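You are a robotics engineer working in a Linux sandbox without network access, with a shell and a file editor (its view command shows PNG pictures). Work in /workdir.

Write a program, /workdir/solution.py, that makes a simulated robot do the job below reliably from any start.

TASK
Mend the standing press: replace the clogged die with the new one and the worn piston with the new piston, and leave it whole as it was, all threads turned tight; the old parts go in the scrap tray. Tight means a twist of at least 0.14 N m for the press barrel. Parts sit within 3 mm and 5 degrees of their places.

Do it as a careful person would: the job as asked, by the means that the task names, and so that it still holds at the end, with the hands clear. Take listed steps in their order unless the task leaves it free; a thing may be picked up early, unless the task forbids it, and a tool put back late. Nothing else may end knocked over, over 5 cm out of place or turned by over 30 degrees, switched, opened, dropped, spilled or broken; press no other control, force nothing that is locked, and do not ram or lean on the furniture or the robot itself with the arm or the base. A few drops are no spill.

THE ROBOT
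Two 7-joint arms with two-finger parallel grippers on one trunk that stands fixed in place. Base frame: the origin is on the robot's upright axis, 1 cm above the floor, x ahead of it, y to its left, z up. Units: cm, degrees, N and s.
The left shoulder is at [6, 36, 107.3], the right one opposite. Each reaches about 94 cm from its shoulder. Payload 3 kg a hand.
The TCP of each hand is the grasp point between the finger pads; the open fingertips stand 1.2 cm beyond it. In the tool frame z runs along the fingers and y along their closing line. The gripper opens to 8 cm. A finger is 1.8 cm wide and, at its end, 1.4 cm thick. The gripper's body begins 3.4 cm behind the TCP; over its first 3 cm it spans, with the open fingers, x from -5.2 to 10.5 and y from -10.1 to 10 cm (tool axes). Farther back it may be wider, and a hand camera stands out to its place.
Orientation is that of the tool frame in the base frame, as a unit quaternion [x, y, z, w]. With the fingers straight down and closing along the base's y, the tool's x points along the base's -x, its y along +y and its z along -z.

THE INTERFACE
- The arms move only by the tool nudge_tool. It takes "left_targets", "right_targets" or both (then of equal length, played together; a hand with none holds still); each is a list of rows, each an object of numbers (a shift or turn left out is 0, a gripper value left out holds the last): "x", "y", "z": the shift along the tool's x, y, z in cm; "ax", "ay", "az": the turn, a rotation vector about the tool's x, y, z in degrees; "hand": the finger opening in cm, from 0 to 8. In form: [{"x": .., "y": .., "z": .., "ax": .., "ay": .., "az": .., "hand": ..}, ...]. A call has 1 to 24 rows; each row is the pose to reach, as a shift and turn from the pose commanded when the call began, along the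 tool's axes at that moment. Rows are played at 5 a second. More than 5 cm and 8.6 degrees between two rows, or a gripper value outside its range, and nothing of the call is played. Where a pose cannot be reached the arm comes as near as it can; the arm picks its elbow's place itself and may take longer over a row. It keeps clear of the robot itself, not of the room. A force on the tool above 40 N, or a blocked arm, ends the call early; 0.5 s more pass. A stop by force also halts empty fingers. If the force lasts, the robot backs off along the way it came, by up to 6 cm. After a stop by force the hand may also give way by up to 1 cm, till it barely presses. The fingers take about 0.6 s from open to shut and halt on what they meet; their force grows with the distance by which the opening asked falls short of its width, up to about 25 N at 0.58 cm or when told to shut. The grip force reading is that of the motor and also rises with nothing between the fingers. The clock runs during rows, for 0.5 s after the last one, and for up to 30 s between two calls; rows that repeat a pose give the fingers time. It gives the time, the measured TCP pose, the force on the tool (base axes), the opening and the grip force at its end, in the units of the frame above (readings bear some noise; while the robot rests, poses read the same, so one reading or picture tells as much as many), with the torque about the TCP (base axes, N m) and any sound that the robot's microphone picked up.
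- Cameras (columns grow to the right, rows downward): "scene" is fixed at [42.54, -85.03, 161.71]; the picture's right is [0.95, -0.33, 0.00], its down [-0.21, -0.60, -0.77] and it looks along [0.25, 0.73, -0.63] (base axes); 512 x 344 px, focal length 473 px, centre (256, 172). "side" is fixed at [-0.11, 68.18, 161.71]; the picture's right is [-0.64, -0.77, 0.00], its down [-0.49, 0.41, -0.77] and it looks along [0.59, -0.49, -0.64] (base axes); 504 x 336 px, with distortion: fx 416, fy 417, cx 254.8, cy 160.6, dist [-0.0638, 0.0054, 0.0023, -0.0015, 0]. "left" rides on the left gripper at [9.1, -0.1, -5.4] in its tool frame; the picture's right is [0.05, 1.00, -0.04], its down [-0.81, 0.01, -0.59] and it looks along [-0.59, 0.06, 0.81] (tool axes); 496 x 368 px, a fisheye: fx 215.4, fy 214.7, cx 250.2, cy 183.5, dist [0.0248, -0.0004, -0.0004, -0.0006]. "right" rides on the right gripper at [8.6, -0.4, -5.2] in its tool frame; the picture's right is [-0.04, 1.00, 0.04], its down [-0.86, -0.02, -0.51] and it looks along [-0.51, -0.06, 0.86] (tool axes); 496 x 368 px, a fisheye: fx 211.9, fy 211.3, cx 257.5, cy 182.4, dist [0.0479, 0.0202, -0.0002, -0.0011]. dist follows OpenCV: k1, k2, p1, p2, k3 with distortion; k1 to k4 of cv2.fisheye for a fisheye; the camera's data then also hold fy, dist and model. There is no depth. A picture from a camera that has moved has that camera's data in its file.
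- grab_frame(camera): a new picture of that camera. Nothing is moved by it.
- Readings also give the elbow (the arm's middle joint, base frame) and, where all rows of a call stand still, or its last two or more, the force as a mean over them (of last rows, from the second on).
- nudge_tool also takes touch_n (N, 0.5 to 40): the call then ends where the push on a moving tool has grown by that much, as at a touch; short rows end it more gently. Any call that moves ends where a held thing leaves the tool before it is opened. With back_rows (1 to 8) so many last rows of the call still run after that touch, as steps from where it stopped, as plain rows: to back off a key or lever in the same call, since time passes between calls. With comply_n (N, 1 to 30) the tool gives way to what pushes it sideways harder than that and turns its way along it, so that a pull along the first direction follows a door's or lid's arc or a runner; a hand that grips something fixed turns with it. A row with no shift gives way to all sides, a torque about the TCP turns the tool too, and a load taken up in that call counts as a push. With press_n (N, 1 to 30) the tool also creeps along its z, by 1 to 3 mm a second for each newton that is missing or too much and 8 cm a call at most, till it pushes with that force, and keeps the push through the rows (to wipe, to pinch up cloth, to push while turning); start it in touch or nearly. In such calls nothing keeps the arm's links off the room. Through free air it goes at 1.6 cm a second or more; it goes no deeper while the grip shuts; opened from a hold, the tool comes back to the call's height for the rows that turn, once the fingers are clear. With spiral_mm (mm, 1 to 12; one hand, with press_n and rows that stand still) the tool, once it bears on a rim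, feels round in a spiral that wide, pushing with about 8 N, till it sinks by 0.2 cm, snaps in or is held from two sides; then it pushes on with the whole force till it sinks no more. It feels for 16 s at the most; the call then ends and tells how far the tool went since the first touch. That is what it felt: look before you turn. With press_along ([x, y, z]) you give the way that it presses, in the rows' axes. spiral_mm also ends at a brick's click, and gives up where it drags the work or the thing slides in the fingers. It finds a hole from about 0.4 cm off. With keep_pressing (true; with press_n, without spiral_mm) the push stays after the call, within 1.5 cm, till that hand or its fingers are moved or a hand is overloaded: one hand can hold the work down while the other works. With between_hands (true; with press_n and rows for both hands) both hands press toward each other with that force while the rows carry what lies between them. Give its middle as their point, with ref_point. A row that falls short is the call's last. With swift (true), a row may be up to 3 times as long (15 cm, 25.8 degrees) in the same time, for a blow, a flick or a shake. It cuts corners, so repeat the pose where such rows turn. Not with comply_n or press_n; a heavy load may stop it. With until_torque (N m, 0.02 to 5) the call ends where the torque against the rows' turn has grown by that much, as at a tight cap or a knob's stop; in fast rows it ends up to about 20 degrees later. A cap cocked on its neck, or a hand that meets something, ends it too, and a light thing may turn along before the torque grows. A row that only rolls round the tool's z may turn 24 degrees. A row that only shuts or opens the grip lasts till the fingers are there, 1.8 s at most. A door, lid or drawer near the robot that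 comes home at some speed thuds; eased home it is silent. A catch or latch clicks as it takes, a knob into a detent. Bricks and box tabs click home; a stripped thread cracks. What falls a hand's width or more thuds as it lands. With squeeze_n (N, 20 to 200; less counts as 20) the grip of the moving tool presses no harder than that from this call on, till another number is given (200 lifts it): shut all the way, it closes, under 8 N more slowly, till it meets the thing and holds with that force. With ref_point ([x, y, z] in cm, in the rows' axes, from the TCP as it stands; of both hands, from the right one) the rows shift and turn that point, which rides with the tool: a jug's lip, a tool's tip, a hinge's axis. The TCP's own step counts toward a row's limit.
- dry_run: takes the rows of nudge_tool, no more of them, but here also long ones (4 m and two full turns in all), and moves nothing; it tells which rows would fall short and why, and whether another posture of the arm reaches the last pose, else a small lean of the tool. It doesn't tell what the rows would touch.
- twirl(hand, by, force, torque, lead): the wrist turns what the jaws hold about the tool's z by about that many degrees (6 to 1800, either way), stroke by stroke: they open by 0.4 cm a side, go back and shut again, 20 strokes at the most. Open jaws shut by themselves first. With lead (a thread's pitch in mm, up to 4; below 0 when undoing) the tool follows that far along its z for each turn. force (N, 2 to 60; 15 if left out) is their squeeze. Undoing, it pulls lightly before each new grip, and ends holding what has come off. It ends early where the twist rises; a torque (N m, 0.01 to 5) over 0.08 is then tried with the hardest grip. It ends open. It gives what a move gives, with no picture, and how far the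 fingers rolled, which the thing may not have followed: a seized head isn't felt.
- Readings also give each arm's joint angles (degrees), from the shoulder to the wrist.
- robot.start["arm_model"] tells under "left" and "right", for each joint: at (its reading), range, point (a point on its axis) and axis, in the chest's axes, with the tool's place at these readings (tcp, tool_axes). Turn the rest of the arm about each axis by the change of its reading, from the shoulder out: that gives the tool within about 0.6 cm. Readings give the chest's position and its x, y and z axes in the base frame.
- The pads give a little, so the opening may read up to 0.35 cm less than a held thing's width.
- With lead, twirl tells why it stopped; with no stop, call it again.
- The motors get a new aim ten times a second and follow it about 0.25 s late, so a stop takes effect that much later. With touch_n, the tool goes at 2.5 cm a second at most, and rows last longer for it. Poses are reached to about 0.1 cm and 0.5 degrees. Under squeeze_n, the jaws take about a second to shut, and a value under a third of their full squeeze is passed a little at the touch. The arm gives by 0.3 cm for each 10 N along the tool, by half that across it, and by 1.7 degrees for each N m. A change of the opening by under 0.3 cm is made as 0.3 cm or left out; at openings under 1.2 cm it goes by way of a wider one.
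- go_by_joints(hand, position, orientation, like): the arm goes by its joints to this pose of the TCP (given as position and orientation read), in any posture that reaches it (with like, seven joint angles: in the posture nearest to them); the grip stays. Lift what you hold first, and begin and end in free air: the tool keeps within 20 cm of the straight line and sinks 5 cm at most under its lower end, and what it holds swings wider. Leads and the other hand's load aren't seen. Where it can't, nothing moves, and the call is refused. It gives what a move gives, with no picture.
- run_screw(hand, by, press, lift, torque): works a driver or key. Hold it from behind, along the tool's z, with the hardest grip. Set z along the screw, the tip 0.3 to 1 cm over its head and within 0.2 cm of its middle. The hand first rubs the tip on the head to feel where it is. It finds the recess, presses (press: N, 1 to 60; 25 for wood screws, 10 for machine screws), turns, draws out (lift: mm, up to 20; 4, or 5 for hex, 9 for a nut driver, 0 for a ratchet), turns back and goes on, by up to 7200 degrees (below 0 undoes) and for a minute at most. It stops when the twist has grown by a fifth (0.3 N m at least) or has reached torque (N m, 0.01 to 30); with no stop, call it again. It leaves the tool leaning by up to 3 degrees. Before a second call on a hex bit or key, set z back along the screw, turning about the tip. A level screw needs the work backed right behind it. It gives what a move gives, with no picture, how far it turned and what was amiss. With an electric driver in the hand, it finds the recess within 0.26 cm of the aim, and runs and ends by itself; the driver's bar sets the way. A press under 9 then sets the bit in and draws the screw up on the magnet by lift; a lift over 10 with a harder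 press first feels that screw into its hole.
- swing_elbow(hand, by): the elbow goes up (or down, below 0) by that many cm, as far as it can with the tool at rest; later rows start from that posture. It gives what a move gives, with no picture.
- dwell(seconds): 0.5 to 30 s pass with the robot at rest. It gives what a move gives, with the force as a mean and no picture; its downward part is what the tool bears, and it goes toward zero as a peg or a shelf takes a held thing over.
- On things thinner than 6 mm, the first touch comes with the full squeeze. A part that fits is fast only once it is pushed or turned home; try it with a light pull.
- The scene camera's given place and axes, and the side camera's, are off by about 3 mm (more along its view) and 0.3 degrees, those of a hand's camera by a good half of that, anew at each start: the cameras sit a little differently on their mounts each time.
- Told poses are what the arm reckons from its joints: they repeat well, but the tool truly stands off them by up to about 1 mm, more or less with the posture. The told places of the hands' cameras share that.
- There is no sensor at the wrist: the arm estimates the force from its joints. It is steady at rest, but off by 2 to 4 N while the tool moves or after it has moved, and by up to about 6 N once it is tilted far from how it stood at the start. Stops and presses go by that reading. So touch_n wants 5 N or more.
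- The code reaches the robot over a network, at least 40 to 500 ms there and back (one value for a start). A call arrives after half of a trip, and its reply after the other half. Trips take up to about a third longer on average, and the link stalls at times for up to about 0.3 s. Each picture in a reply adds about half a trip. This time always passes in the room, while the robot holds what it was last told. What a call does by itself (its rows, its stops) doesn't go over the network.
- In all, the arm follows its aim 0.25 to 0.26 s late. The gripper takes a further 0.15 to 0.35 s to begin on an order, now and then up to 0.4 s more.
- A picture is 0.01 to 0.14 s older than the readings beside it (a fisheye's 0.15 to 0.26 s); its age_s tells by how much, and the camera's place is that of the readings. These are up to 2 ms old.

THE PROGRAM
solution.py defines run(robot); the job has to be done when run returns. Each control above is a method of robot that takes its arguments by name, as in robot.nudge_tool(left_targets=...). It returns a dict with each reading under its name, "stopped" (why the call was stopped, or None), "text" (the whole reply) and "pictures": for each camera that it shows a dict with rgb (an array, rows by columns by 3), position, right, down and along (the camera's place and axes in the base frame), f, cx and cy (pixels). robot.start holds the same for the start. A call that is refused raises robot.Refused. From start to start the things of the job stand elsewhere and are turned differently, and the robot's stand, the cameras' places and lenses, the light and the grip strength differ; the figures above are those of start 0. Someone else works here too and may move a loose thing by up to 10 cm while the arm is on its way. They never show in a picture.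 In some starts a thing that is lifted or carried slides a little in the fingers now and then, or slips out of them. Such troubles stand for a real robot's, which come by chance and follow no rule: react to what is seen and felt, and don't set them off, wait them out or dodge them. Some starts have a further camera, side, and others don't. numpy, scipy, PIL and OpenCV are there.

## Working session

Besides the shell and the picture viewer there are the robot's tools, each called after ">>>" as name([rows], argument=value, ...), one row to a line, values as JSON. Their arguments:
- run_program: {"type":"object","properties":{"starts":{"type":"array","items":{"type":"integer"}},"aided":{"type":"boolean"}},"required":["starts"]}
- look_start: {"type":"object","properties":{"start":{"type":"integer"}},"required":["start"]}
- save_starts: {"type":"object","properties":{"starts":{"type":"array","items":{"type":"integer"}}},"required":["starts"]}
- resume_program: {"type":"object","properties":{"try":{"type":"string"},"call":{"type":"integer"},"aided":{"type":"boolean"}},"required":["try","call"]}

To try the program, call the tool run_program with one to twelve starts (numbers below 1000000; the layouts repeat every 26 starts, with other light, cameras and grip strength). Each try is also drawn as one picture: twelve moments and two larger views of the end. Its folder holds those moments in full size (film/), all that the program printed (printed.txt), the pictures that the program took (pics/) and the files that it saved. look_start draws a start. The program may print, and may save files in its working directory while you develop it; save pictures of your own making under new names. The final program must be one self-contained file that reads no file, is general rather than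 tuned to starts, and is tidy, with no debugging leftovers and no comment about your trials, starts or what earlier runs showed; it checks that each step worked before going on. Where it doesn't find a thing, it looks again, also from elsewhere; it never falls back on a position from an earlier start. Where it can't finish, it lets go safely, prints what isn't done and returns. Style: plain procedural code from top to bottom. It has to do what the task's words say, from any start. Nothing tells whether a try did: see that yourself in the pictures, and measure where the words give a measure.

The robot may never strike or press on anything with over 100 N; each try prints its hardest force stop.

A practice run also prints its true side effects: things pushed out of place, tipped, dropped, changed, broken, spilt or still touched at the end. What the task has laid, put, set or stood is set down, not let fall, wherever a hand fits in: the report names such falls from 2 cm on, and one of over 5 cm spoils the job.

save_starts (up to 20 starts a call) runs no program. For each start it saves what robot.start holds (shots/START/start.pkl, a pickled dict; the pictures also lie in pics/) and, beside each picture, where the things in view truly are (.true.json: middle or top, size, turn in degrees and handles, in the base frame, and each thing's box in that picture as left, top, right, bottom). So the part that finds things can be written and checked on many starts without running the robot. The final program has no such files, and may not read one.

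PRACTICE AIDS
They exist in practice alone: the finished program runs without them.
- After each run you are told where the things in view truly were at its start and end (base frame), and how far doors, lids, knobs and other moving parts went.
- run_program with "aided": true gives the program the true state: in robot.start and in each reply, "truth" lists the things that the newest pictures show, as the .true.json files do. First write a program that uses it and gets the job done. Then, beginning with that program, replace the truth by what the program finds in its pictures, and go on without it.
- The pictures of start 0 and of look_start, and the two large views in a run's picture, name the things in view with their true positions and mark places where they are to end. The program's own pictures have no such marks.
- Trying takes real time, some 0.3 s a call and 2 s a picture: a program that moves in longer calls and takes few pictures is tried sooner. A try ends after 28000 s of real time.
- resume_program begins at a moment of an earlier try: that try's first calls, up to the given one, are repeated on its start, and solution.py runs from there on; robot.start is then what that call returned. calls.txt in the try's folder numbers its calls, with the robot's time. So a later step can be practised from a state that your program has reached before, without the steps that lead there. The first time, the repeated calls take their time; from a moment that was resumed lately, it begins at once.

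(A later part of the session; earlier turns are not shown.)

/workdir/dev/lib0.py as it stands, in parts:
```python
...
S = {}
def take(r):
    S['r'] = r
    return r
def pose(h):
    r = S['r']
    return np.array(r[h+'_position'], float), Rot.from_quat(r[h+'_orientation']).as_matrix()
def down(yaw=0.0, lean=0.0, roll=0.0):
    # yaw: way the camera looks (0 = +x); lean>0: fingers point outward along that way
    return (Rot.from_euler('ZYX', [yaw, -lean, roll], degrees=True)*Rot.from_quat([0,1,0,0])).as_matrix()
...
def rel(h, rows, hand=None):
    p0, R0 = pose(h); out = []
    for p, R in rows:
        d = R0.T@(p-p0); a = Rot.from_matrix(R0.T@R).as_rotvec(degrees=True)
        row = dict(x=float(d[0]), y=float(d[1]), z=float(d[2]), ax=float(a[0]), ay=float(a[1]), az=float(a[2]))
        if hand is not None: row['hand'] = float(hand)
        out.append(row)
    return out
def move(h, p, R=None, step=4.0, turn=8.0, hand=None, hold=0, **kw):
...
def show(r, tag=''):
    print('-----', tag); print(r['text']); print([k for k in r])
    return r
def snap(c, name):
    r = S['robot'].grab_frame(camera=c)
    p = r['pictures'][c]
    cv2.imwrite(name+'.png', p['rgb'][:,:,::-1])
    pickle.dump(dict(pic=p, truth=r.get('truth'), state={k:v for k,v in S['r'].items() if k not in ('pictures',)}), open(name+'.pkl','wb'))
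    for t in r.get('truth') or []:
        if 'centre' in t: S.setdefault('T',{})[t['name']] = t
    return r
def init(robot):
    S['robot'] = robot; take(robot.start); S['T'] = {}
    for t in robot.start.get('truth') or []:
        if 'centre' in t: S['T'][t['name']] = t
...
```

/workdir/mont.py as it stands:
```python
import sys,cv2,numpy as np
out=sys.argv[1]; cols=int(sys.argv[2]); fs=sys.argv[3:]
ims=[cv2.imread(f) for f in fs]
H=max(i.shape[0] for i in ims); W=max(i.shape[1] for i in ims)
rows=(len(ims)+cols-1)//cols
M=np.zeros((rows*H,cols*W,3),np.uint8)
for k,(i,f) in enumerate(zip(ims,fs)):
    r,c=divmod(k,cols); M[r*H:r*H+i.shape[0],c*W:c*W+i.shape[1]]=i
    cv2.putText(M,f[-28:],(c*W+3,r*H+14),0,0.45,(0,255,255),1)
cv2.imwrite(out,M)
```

View /workdir/runs/010_start0/film.png

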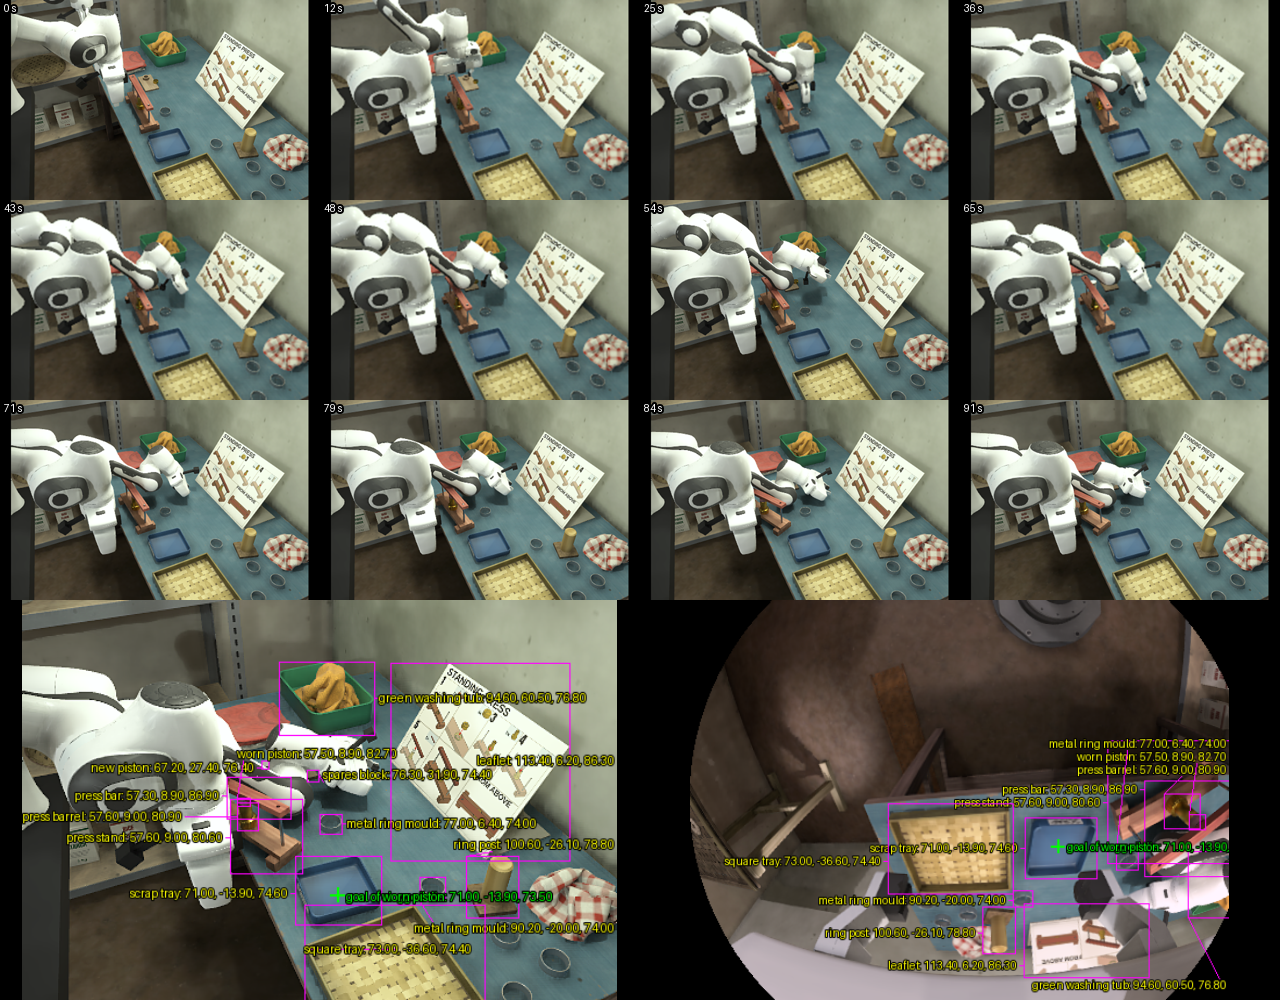

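```bash
cd /workdir; cat > dev/e8.py <<'E'
def run(robot):
    init(robot); T = S['T']; h='right'
    for tgt,y in (([66,0,98],90), ([66.2,0,98],90.5), ([66.2,-0.1,97],90), ([70,-2,98],0)):
        move(h, tgt, down(y))
        for k in range(4):
            p,R = pose(h)
            row = rel(h, [(np.array(tgt,float), down(y))])[0]
            r = take(robot.nudge_tool(right_targets=[{k:0.5*v for k,v in row.items()}]))
            pm,Rm = pose(h); print('   half', np.round(pm-tgt,2), np.round(Rot.from_matrix(Rm@down(y).T).as_rotvec(degrees=True),2))
        for k in range(2):
            r = take(robot.dwell(seconds=1.0))
            pm,Rm = pose(h); print('   dwell', np.round(pm-tgt,2), np.round(Rot.from_matrix(Rm@down(y).T).as_rotvec(degrees=True),2))
    move(h, [85,-5,95], down(20,20), hand=3)
    for L in (25,35,45,55):
        z = 73+max(1.5, 10.5*np.sin(np.radians(L))-3.4*np.cos(np.radians(L)))
        x = 86+(L-25)*0.2
        move(h, [x,-5,z+6], down(20,L))
        move(h, [x,-5,z+1.5], down(20,L))
        move(h, [x,-5,73], down(20,L), step=0.1, touch_n=6); print('LEAN',L,'pred',z,'got',pose(h)[0][2]); snap('scene','l%d'%L)
    move(h, [75,-10,100], down(20,0))
    move(h, [75,-10,100], down(110,0))
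    move(h, [75,-10,100], down(200,0))
    for L in (35,45,55,62):
        z = 73+max(1.5, 5.2*np.sin(np.radians(L))-3.4*np.cos(np.radians(L)))
        x = 86+(L-25)*0.2
        move(h, [x,-5,z+8], down(200,-L))
        move(h, [x,-5,z+1.5], down(200,-L))
        move(h, [x,-5,73], down(200,-L), step=0.1, touch_n=6); print('LEAN',-L,'pred',z,'got',pose(h)[0][2]); snap('scene','m%d'%L)
    move(h, [85,-5,100], down(200,-30))
    show(robot.dry_run(right_targets=[dict(z=30)]))
E
cat dev/lib0.py dev/e8.py > solution.py
```

```text
(no output)
```

>>> run_program(starts=[0], aided=true)

```text
start 0: the program crashed; ended at 61 s after 47 calls; force stops 0; side effects: hp bar is still touched; picture: runs/011_start0/film.png
truly, at the start (base frame, cm): press stand middle [66.0, 9.6, 80.5], turned -87.0 degrees; new die middle [80.2, 30.3, 74.9], turned -109.0 degrees; new piston middle [67.2, 27.4, 76.4], turned -162.0 degrees; press bar middle [66.0, 9.6, 86.7], turned -87.0 degrees; press barrel middle [66.0, 9.6, 80.8], turned -87.0 degrees; worn piston middle [66.0, 9.6, 82.7], turned -87.0 degrees; scrap tray top [71.0, -13.9, 73.5], turned -90.0 degrees; scrap tray middle [71.0, -13.9, 74.6], turned -90.0 degrees; metal ring mould middle [77.0, 6.4, 74.0], turned -95.0 degrees
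truly, at the end (base frame, cm): press stand middle [65.9, 12.6, 80.5], turned -87.0 degrees; new die middle [80.2, 30.3, 74.9], turned -109.0 degrees; new piston middle [67.2, 27.4, 76.4], turned -162.0 degrees; press bar middle [65.7, 12.4, 87.1], turned -86.0 degrees; press barrel middle [65.9, 12.6, 80.8], turned -87.0 degrees; worn piston middle [65.9, 12.6, 82.7], turned -88.0 degrees; scrap tray top [71.0, -13.9, 73.5], turned -90.0 degrees; metal ring mould middle [90.2, -20.0, 74.0], turned -152.0 degrees; metal ring mould middle [77.0, 6.4, 74.0], turned -95.0 degrees; ring post middle [100.6, -26.1, 78.8], turned -101.0 degrees; leaflet middle [113.4, 6.2, 86.3], turned -85.0 degrees; scrap tray middle [71.0, -13.9, 74.6], turned -90.0 degrees; metal ring mould middle [98.0, -35.1, 74.0], turned -158.0 degrees; square tray middle [73.0, -36.6, 74.4], turned -85.0 degrees; checked cloth middle [116.7, -33.4, 75.5], its own corners [[117.7, -26.8, 73.3], [121.5, -39.5, 74.5], [114.1, -33.8, 78.0], [113.4, -25.1, 73.1]], 21% lying open; metal ring mould middle [103.0, -43.3, 74.0], turned 148.0 degrees
.98 0.2 t 43.2 None []
move right [88.   -5.   77.74] err [ 0.64 -0.05  2.74] [ 0.28 -0.79 -0.15] F [-1.4, 0.5, 0.9] [-0.08, -0.11, -0.13] w 2.98 0.0 t 44.4 stopped in row 2 (right hand): the arm was blocked (forearm on something outside); the commanded pose is now the measured one []
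move right [88. -5. 73.] err [ 1.15 -0.12  7.64] [ 0.87 -1.87 -0.64] F [-1.0, 0.4, -1.2] [0.06, -0.17, -0.17] w 2.98 0.1 t 48.1 stopped in row 16 (right hand): the arm was blocked (forearm on something outside); the commanded pose is now the measured one []
LEAN 35 pred 76.23743563110341 got 80.64
move right [90.   -5.   84.02] err [-0.12 -0.04 -0.24] [ 0.03  0.26 -0.03] F [-0.4, 0.4, 0.4] [-0.04, -0.07, -0.11] w 2.98 0.0 t 49.1 None []
move right [90.   -5.   79.52] err [ 0.06 -0.06  3.41] [0.16 0.13 0.03] F [-0.7, 0.2, 0.1] [0.11, 0.03, 0.02] w 2.98 0.0 t 50.1 stopped in row 2 (right hand): the arm was blocked (forearm on something outside); the commanded pose is now the measured one []
move right [90. -5. 73.] err [ 0.68 -0.32 10.02] [ 0.79 -0.97 -0.43] F [-0.7, -0.1, 0.3] [-0.02, 0.04, 0.05] w 2.98 0.1 t 54.5 stopped in row 19 (right hand): the arm was blocked (forearm on something outside); the commanded pose is now the measured one []
LEAN 45 pred 78.02045814642449 got 83.02
move right [92.   -5.   85.65] err [ 0.03 -0.01  0.22] [-0.23  0.06 -0.12] F [0.3, -0.2, 0.1] [-0.01, 0.08, -0.09] w 2.98 0.1 t 55.6 None []
move right [92.   -5.   81.15] err [-0.12  0.02  2.36] [ 0.21 -0.12 -0.16] F [-0.8, 0.2, 1.3] [-0.07, 0.07, -0.1] w 2.98 0.0 t 56.7 None []
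Traceback (most recent call last):
  File "solution.py", line 93, in run
    move(h, [x,-5,73], down(20,L), step=0.1, touch_n=6); print('LEAN',L,'pred',z,'got',pose(h)[0][2]); snap('scene','l%d'%L)
    ~~~~^^^^^^^^^^^^^^^^^^^^^^^^^^^^^^^^^^^^^^^^^^^^^^^
  File "solution.py", line 37, in move
    r = take(S['robot'].nudge_tool(**{h+'_targets': rel(h, rows[i:i+20], hand)}, **kw))
             ~~~~~~~~~~~~~~~~~~~~~^^^^^^^^^^^^^^^^^^^^^^^^^^^^^^^^^^^^^^^^^^^^^^^^^^^^
Refused: row 1 steps farther than a row can; nothing moved
```

```bash
cd /workdir; cd runs/011_start0; sed -e 's/the force on the tool changed by as much.*/TOUCH/' -e 's/ None \[\]//' printed.txt | cut -c1-200; python3 ../../mont.py ../../v/a.png 2 l45.png l55.png m45.png m62.png
```

```text
move right [66  0 98] err [ 0.04 -0.04 -0.03] [ 0.08 -0.08  0.  ] F [-1.0, -0.8, 0.1] [0.05, -0.11, -0.16] w 8.0 0.2 t 3.2
   half [ 0.04 -0.03 -0.02] [0.08 0.08 0.  ]
   half [-0.06 -0.    0.07] [0.08 0.08 0.  ]
   half [ 0.04 -0.01 -0.05] [0.08 0.08 0.  ]
   half [ 0.04 -0.01 -0.02] [0.08 0.08 0.  ]
   dwell [ 0.04 -0.01 -0.02] [0.08 0.08 0.  ]
   dwell [ 0.04 -0.01 -0.02] [0.08 0.08 0.  ]
move right [66.2  0.  98. ] err [-0.04  0.03  0.09] [-0.08 -0.57 -0.01] F [-0.8, -0.9, -0.6] [0.07, -0.06, -0.07] w 8.0 0.1 t 10.5
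   half [-0.04  0.05 -0.02] [-0.41  0.24 -0.01]
   half [-0.03  0.04 -0.04] [ 0.    0.   -0.01]
   half [-0.03  0.01 -0.03] [ 0.16  0.   -0.01]
   half [ 0.07 -0.03  0.07] [ 0.16  0.   -0.01]
   dwell [ 0.07 -0.03  0.07] [ 0.16  0.   -0.01]
   dwell [ 0.07 -0.03  0.07] [ 0.16  0.   -0.01]
move right [66.2 -0.1 97. ] err [-0.07 -0.01  0.05] [-0.41  0.08  0.  ] F [-0.6, -0.5, -0.2] [0.03, -0.05, -0.03] w 8.0 0.0 t 17.8
   half [-0.05 -0.02 -0.07] [0.08 0.08 0.  ]
   half [-0.04 -0.02 -0.04] [0.08 0.08 0.  ]
   half [0.06 0.02 0.06] [0.08 0.08 0.  ]
   half [0.03 0.01 0.03] [0.08 0.08 0.  ]
   dwell [0.03 0.01 0.02] [0.08 0.08 0.  ]
   dwell [0.03 0.01 0.02] [0.08 0.08 0.  ]
move right [70 -2 98] err [-0.01  0.04  0.  ] [-0.11 -0.23 -0.11] F [0.5, -0.5, -0.1] [0.18, -0.02, -0.06] w 8.0 0.1 t 27.2
   half [-0.02  0.03  0.  ] [-0.11 -0.23  0.11]
   half [-0.03 -0.06 -0.07] [-0.11 -0.23  0.11]
   half [ 0.   -0.01 -0.01] [-0.11 -0.11  0.11]
   half [ 0.01 -0.03  0.02] [-0.11 -0.23  0.11]
   dwell [ 0.01 -0.03  0.01] [-0.11 -0.23  0.11]
   dwell [ 0.01 -0.03  0.01] [-0.11 -0.23  0.11]
move right [85 -5 95] err [-0.11 -0.09  0.03] [ 0.2   0.4  -0.31] F [-0.7, -0.1, 0.9] [-0.05, 0.05, -0.18] w 2.98 0.1 t 35.1
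move right [86.  -5.  80.5] err [ 0.1  -0.01 -0.07] [-0.1   0.13  0.03] F [0.3, -0.3, 0.0] [-0.12, 0.03, 0.03] w 2.98 0.1 t 36.7
move right [86. -5. 76.] err [ 0.68 -0.01  2.31] [ 0.57 -1.19 -0.33] F [0.8, -0.4, 0.6] [-0.06, 0.07, -0.08] w 2.98 0.1 t 37.9 stopped in row 2 (right hand): the arm was blocked (forearm on something 
move right [86. -5. 73.] err [ 1.16 -0.26  5.18] [ 1.2  -1.9  -0.46] F [-0.2, -0.6, 0.4] [0.07, -0.04, -0.05] w 2.98 0.1 t 42.1 stopped in row 18 (right hand): the arm was blocked (forearm on somethin
LEAN 25 pred 74.5 got 78.18
move right [88.   -5.   82.24] err [-0.13  0.05 -0.1 ] [-0.31  0.06  0.09] F [-2.1, 1.5, -1.2] [-0.18, -0.2, -0.17] w 2.98 0.2 t 43.2
move right [88.   -5.   77.74] err [ 0.64 -0.05  2.74] [ 0.28 -0.79 -0.15] F [-1.4, 0.5, 0.9] [-0.08, -0.11, -0.13] w 2.98 0.0 t 44.4 stopped in row 2 (right hand): the arm was blocked (forearm on som
move right [88. -5. 73.] err [ 1.15 -0.12  7.64] [ 0.87 -1.87 -0.64] F [-1.0, 0.4, -1.2] [0.06, -0.17, -0.17] w 2.98 0.1 t 48.1 stopped in row 16 (right hand): the arm was blocked (forearm on somethin
LEAN 35 pred 76.23743563110341 got 80.64
move right [90.   -5.   84.02] err [-0.12 -0.04 -0.24] [ 0.03  0.26 -0.03] F [-0.4, 0.4, 0.4] [-0.04, -0.07, -0.11] w 2.98 0.0 t 49.1
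move right [90.   -5.   79.52] err [ 0.06 -0.06  3.41] [0.16 0.13 0.03] F [-0.7, 0.2, 0.1] [0.11, 0.03, 0.02] w 2.98 0.0 t 50.1 stopped in row 2 (right hand): the arm was blocked (forearm on something
move right [90. -5. 73.] err [ 0.68 -0.32 10.02] [ 0.79 -0.97 -0.43] F [-0.7, -0.1, 0.3] [-0.02, 0.04, 0.05] w 2.98 0.1 t 54.5 stopped in row 19 (right hand): the arm was blocked (forearm on something
LEAN 45 pred 78.02045814642449 got 83.02
move right [92.   -5.   85.65] err [ 0.03 -0.01  0.22] [-0.23  0.06 -0.12] F [0.3, -0.2, 0.1] [-0.01, 0.08, -0.09] w 2.98 0.1 t 55.6
move right [92.   -5.   81.15] err [-0.12  0.02  2.36] [ 0.21 -0.12 -0.16] F [-0.8, 0.2, 1.3] [-0.07, 0.07, -0.1] w 2.98 0.0 t 56.7
Traceback (most recent call last):
  File "solution.py", line 93, in run
    move(h, [x,-5,73], down(20,L), step=0.1, touch_n=6); print('LEAN',L,'pred',z,'got',pose(h)[0][2]); snap('scene','l%d'%L)
    ~~~~^^^^^^^^^^^^^^^^^^^^^^^^^^^^^^^^^^^^^^^^^^^^^^^
  File "solution.py", line 37, in move
    r = take(S['robot'].nudge_tool(**{h+'_targets': rel(h, rows[i:i+20], hand)}, **kw))
             ~~~~~~~~~~~~~~~~~~~~~^^^^^^^^^^^^^^^^^^^^^^^^^^^^^^^^^^^^^^^^^^^^^^^^^^^^
Refused: row 1 steps farther than a row can; nothing moved[ WARN:0@0.010] global loadsave.cpp:275 findDecoder imread_('l55.png'): can't open/read file: check file path/integrity
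[ WARN:0@0.010] global loadsave.cpp:275 findDecoder imread_('m45.png'): can't open/read file: check file path/integrity
[ WARN:0@0.010] global loadsave.cpp:275 findDecoder imread_('m62.png'): can't open/read file: check file path/integrity
Traceback (most recent call last):
  File "/workdir/runs/011_start0/../../mont.py", line 4, in <module>
    H=max(i.shape[0] for i in ims); W=max(i.shape[1] for i in ims)
  File "/workdir/runs/011_start0/../../mont.py", line 4, in <genexpr>
    H=max(i.shape[0] for i in ims); W=max(i.shape[1] for i in ims)
          ^^^^^^^
AttributeError: 'NoneType' object has no attribute 'shape'
```

```bash
cd /workdir; df -h . | tail -1; cat > dev/armchk.py <<'E'
import numpy as np, cv2, pickle, sys
from scipy.spatial.transform import Rotation as Rot
def unit(v): return v/np.linalg.norm(v)
def posture(h,p,R):
    sh=np.array([6,36 if h=='left' else -36,107.3]); z=R[:,2]
    A=p-20.7*z; back=sh+[0,0,30]
    for _ in range(3):
        d=A-back; out=unit(d-(d@z)*z); W=A-8.8*out
        L=np.linalg.norm(W-sh); u=(W-sh)/L; up=unit(np.array([0,0,1.])-u[2]*u)
        ang=np.arccos(min(1,(39.28**2+L*L-32.66**2)/(2*39.28*L)))+np.arctan2(8.25,38.4)
        fore=u*np.cos(ang)-up*np.sin(ang); back=W-38.4*fore
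    side=np.cross(out,z)*(1 if h=='right' else -1)
    q7=np.degrees(np.arctan2(R[:,0]@side,-R[:,0]@out))
    return L,q7,W,fore,side,A
def proj(pic,X):
    d=X-pic['position']; zc=d@pic['along']
    return pic['cx']+pic['f']*(d@pic['right'])/zc, pic['cy']+pic['f']*(d@pic['down'])/zc, zc
ims=[]
for f,h in (('runs/010_start0/l35.pkl','left'),('runs/011_start0/l25.pkl','right'),('shots/5/start.pkl','left'),('shots/15/start.pkl','left')):
    d=pickle.load(open(f,'rb'))
    pic,st=(d['pic'],d['state']) if 'pic' in d else (d['pictures']['scene'],d)
    p=np.array(st[h+'_position']); R=Rot.from_quat(st[h+'_orientation']).as_matrix()
    L,q7,W,fore,side,A=posture(h,p,R); print(L,q7,st[h+'_joint angles'])
    im=cv2.resize(pic['rgb'][:,:,::-1],None,fx=3,fy=3,interpolation=cv2.INTER_CUBIC)
    sp=[(W,5),(W+4*side,5),(W+8.2*side,5),(W-22.5*fore,6),(W-18*fore+5*side,5),(A-3.5*R[:,2],5),(A+R[:,2],5),(A+7*R[:,2],4.5)]+[(W-t*fore+(10.2-t*.15)*side,3) for t in (5,8,11,14)]
    for c,r in sp:
        u,v,zc=proj(pic,c); cv2.circle(im,(int(u*3),int(v*3)),int(r*pic['f']/zc*3),(0,0,255),1)
    for lo,hi in (([-2.2,-10.1,-6.4],[2.2,10,-3.4]),([7.5,-1.5,-9],[12,1.5,-3.4])):
        P=[p+R@np.array([(lo,hi)[i>>k&1][k] for k in range(3)]) for i in range(8)]
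        for i in range(8):
            for k in range(3):
                a=proj(pic,P[i]);b=proj(pic,P[i^(1<<k)]); cv2.line(im,(int(a[0]*3),int(a[1]*3)),(int(b[0]*3),int(b[1]*3)),(0,255,0),1)
    u,v,_=proj(pic,(W+p)/2); u=int(np.clip(u*3,380,im.shape[1]-380)); v=int(np.clip(v*3,280,im.shape[0]-280))
    ims.append(im[v-280:v+280,u-380:u+380])
cv2.imwrite('v/a.png',np.vstack([np.hstack(ims[:2]),np.hstack(ims[2:])]))
E
python3 dev/armchk.py; python3 -c "
import json,pickle,numpy as np
from scipy.spatial.transform import Rotation as Rot
for s in range(26):
    st=pickle.load(open(f'shots/{s}/start.pkl','rb')); o=[]
    for h in ('left','right'):
        p=st['pictures'][h]; R=Rot.from_quat(st[h+'_orientation']).as_matrix()
        b=[t.get('box') for t in json.load(open(f'shots/{s}/pics/000_{h}.true.json'))['things'] if t['name']=='press stand']
        o.append((np.round(R.T@(p['position']-st[h+'_position']),1).tolist(),np.round(R.T@p['along'],2).tolist(),p['f'],p['rgb'].shape[:2],p.get('model'),b))
    print(s,*o)
"
```

```text
/dev/vda        252G  1.6G   80G   2% /
69.67062649387802 0.5517192772321201 [14.1, 72.5, 0.0, 55.6, 0.1, 15.7, 0.6]
71.04159152137339 1.4929251155701002 [20.5, 77.4, 0.6, 44.9, -1.3, 30.4, 2.1]
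57.299165647173346 14.39774104918589 [9.5, 5.6, 5.2, 101.5, -0.5, 73.0, 14.7]
45.53788723703675 14.451034526651494 [7.9, -9.5, 6.3, 128.8, 1.2, 60.6, 13.5]
0 ([9.1, -0.0, -5.4], [-0.59, 0.06, 0.81], 215.4, (368, 496), 'fisheye', [[81, 148, 205, 216]]) ([8.6, -0.4, -5.2], [-0.51, -0.06, 0.86], 211.9, (368, 496), 'fisheye', [[311, 162, 453, 241]])
1 ([8.7, -0.4, -5.4], [-0.61, 0.0, 0.79], 219.7, (368, 496), 'fisheye', [[58, 138, 199, 240]]) ([9.2, -0.5, -5.5], [-0.6, 0.03, 0.8], 211.4, (368, 496), 'fisheye', [[311, 91, 438, 185]])
2 ([8.4, -0.4, -5.3], [-0.51, -0.04, 0.86], 218.3, (368, 496), 'fisheye', [[97, 151, 239, 257]]) ([8.6, 0.4, -5.3], [-0.53, 0.01, 0.85], 224.3, (368, 496), 'fisheye', [[296, 120, 443, 221]])
3 ([8.4, 0.5, -5.1], [-0.61, -0.02, 0.79], 215.0, (368, 496), 'fisheye', [[106, 139, 215, 194]]) ([8.3, -0.5, -4.9], [-0.55, 0.02, 0.84], 215.8, (368, 496), 'fisheye', [[299, 92, 453, 164]])
4 ([9.0, 0.0, -4.8], [-0.61, 0.02, 0.79], 207.5, (368, 496), 'fisheye', [[113, 162, 225, 226]]) ([9.2, -0.3, -5.3], [-0.51, 0.06, 0.86], 210.1, (368, 496), 'fisheye', [[345, 111, 472, 176]])
5 ([8.8, 0.3, -5.5], [-0.5, -0.01, 0.87], 230.4, (368, 496), 'fisheye', [[21, 110, 155, 169]]) ([9.2, -0.4, -5.4], [-0.6, 0.03, 0.8], 200.8, (368, 496), 'fisheye', [[286, 157, 393, 212]])
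6 ([8.6, -0.1, -5.2], [-0.53, -0.06, 0.84], 217.6, (368, 496), 'fisheye', [[70, 131, 196, 217]]) ([9.1, -0.5, -5.3], [-0.61, -0.0, 0.79], 218.6, (368, 496), 'fisheye', [[309, 95, 439, 180]])
7 ([8.4, 0.2, -5.3], [-0.58, -0.0, 0.81], 234.7, (368, 496), 'fisheye', [[73, 135, 215, 222]]) ([8.8, 0.4, -5.2], [-0.62, 0.01, 0.78], 214.8, (368, 496), 'fisheye', [[267, 109, 403, 193]])
8 ([8.8, 0.6, -5.4], [-0.55, 0.05, 0.83], 210.8, (368, 496), 'fisheye', [[98, 192, 222, 267]]) ([9.1, 0.1, -5.5], [-0.56, 0.01, 0.83], 231.2, (368, 496), 'fisheye', [[329, 69, 473, 152]])
9 ([8.6, 0.4, -5.2], [-0.62, -0.03, 0.78], 219.9, (368, 496), 'fisheye', [[63, 152, 200, 242]]) ([9.4, 0.1, -5.5], [-0.57, 0.02, 0.82], 215.7, (368, 496), 'fisheye', [[293, 122, 421, 233]])
10 ([8.7, -0.3, -5.3], [-0.57, 0.05, 0.82], 226.6, (368, 496), 'fisheye', [[99, 195, 233, 277]]) ([8.5, 0.3, -5.4], [-0.54, 0.02, 0.84], 227.2, (368, 496), 'fisheye', [[313, 161, 445, 239]])
11 ([8.6, 0.4, -5.1], [-0.59, -0.05, 0.81], 229.5, (368, 496), 'fisheye', [[65, 154, 198, 254]]) ([9.2, 0.6, -5.2], [-0.55, 0.01, 0.84], 222.9, (368, 496), 'fisheye', [[279, 147, 427, 229]])
12 ([8.6, -0.4, -5.0], [-0.61, 0.01, 0.79], 224.4, (368, 496), 'fisheye', [[33, 99, 194, 187]]) ([8.2, 0.0, -5.1], [-0.62, -0.06, 0.78], 209.0, (368, 496), 'fisheye', [[294, 103, 447, 185]])
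13 ([8.5, 0.0, -5.0], [-0.51, 0.05, 0.86], 212.4, (368, 496), 'fisheye', [[89, 115, 226, 198]]) ([8.9, -0.4, -5.0], [-0.61, 0.06, 0.79], 221.1, (368, 496), 'fisheye', [[305, 130, 436, 202]])
14 ([8.4, 0.4, -5.4], [-0.6, -0.03, 0.8], 202.0, (368, 496), 'fisheye', [[78, 110, 216, 230]]) ([9.2, -0.4, -5.3], [-0.49, 0.07, 0.87], 205.0, (368, 496), 'fisheye', [[303, 85, 439, 167]])
15 ([9.4, 0.3, -5.5], [-0.56, 0.02, 0.83], 199.9, (368, 496), 'fisheye', [[92, 132, 222, 197]]) ([9.1, 0.1, -5.5], [-0.52, -0.01, 0.85], 223.6, (368, 496), 'fisheye', [[315, 123, 457, 207]])
16 ([9.0, 0.6, -5.4], [-0.63, -0.0, 0.78], 204.2, (368, 496), 'fisheye', [[62, 70, 199, 132]]) ([9.2, 0.2, -5.3], [-0.54, 0.06, 0.84], 213.1, (368, 496), 'fisheye', [[284, 96, 437, 167]])
17 ([9.0, -0.4, -4.9], [-0.5, 0.06, 0.86], 215.3, (368, 496), 'fisheye', [[60, 162, 185, 257]]) ([8.3, -0.4, -5.0], [-0.52, 0.05, 0.85], 228.2, (368, 496), 'fisheye', [[281, 117, 435, 225]])
18 ([8.6, 0.1, -5.0], [-0.58, 0.02, 0.81], 210.7, (368, 496), 'fisheye', [[71, 86, 195, 173]]) ([9.1, 0.2, -5.2], [-0.56, 0.01, 0.83], 215.1, (368, 496), 'fisheye', [[274, 113, 427, 203]])
19 ([8.3, 0.4, -5.0], [-0.61, 0.06, 0.79], 214.3, (368, 496), 'fisheye', [[21, 60, 193, 198]]) ([8.9, 0.5, -5.0], [-0.5, -0.05, 0.87], 207.9, (368, 496), 'fisheye', [[291, 159, 406, 264]])
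20 ([9.4, 0.7, -5.4], [-0.52, 0.06, 0.85], 210.0, (368, 496), 'fisheye', [[84, 169, 206, 274]]) ([9.0, -0.5, -5.4], [-0.58, 0.07, 0.81], 222.2, (368, 496), 'fisheye', [[273, 140, 426, 252]])
21 ([8.7, 0.7, -5.4], [-0.56, 0.01, 0.83], 229.9, (368, 496), 'fisheye', [[78, 194, 195, 275]]) ([8.9, -0.4, -5.1], [-0.6, -0.05, 0.8], 214.8, (368, 496), 'fisheye', [[336, 157, 465, 242]])
22 ([9.1, 0.5, -5.0], [-0.62, -0.03, 0.78], 207.8, (368, 496), 'fisheye', [[54, 129, 184, 199]]) ([8.6, -0.5, -5.1], [-0.53, -0.02, 0.85], 203.8, (368, 496), 'fisheye', [[284, 203, 410, 274]])
23 ([8.4, 0.6, -5.0], [-0.52, -0.03, 0.85], 221.8, (368, 496), 'fisheye', [[88, 124, 263, 238]]) ([8.2, -0.3, -5.0], [-0.55, -0.06, 0.83], 216.6, (368, 496), 'fisheye', [[285, 64, 445, 167]])
24 ([9.4, -0.3, -5.4], [-0.55, 0.03, 0.84], 203.2, (368, 496), 'fisheye', [[22, 136, 177, 224]]) ([8.9, -0.3, -5.3], [-0.51, -0.04, 0.86], 206.6, (368, 496), 'fisheye', [[280, 93, 437, 156]])
25 ([9.2, 0.5, -5.2], [-0.54, -0.01, 0.84], 208.3, (368, 496), 'fisheye', [[119, 173, 234, 257]]) ([8.1, -0.3, -4.9], [-0.57, -0.06, 0.82], 222.8, (368, 496), 'fisheye', [[311, 164, 435, 246]])
```

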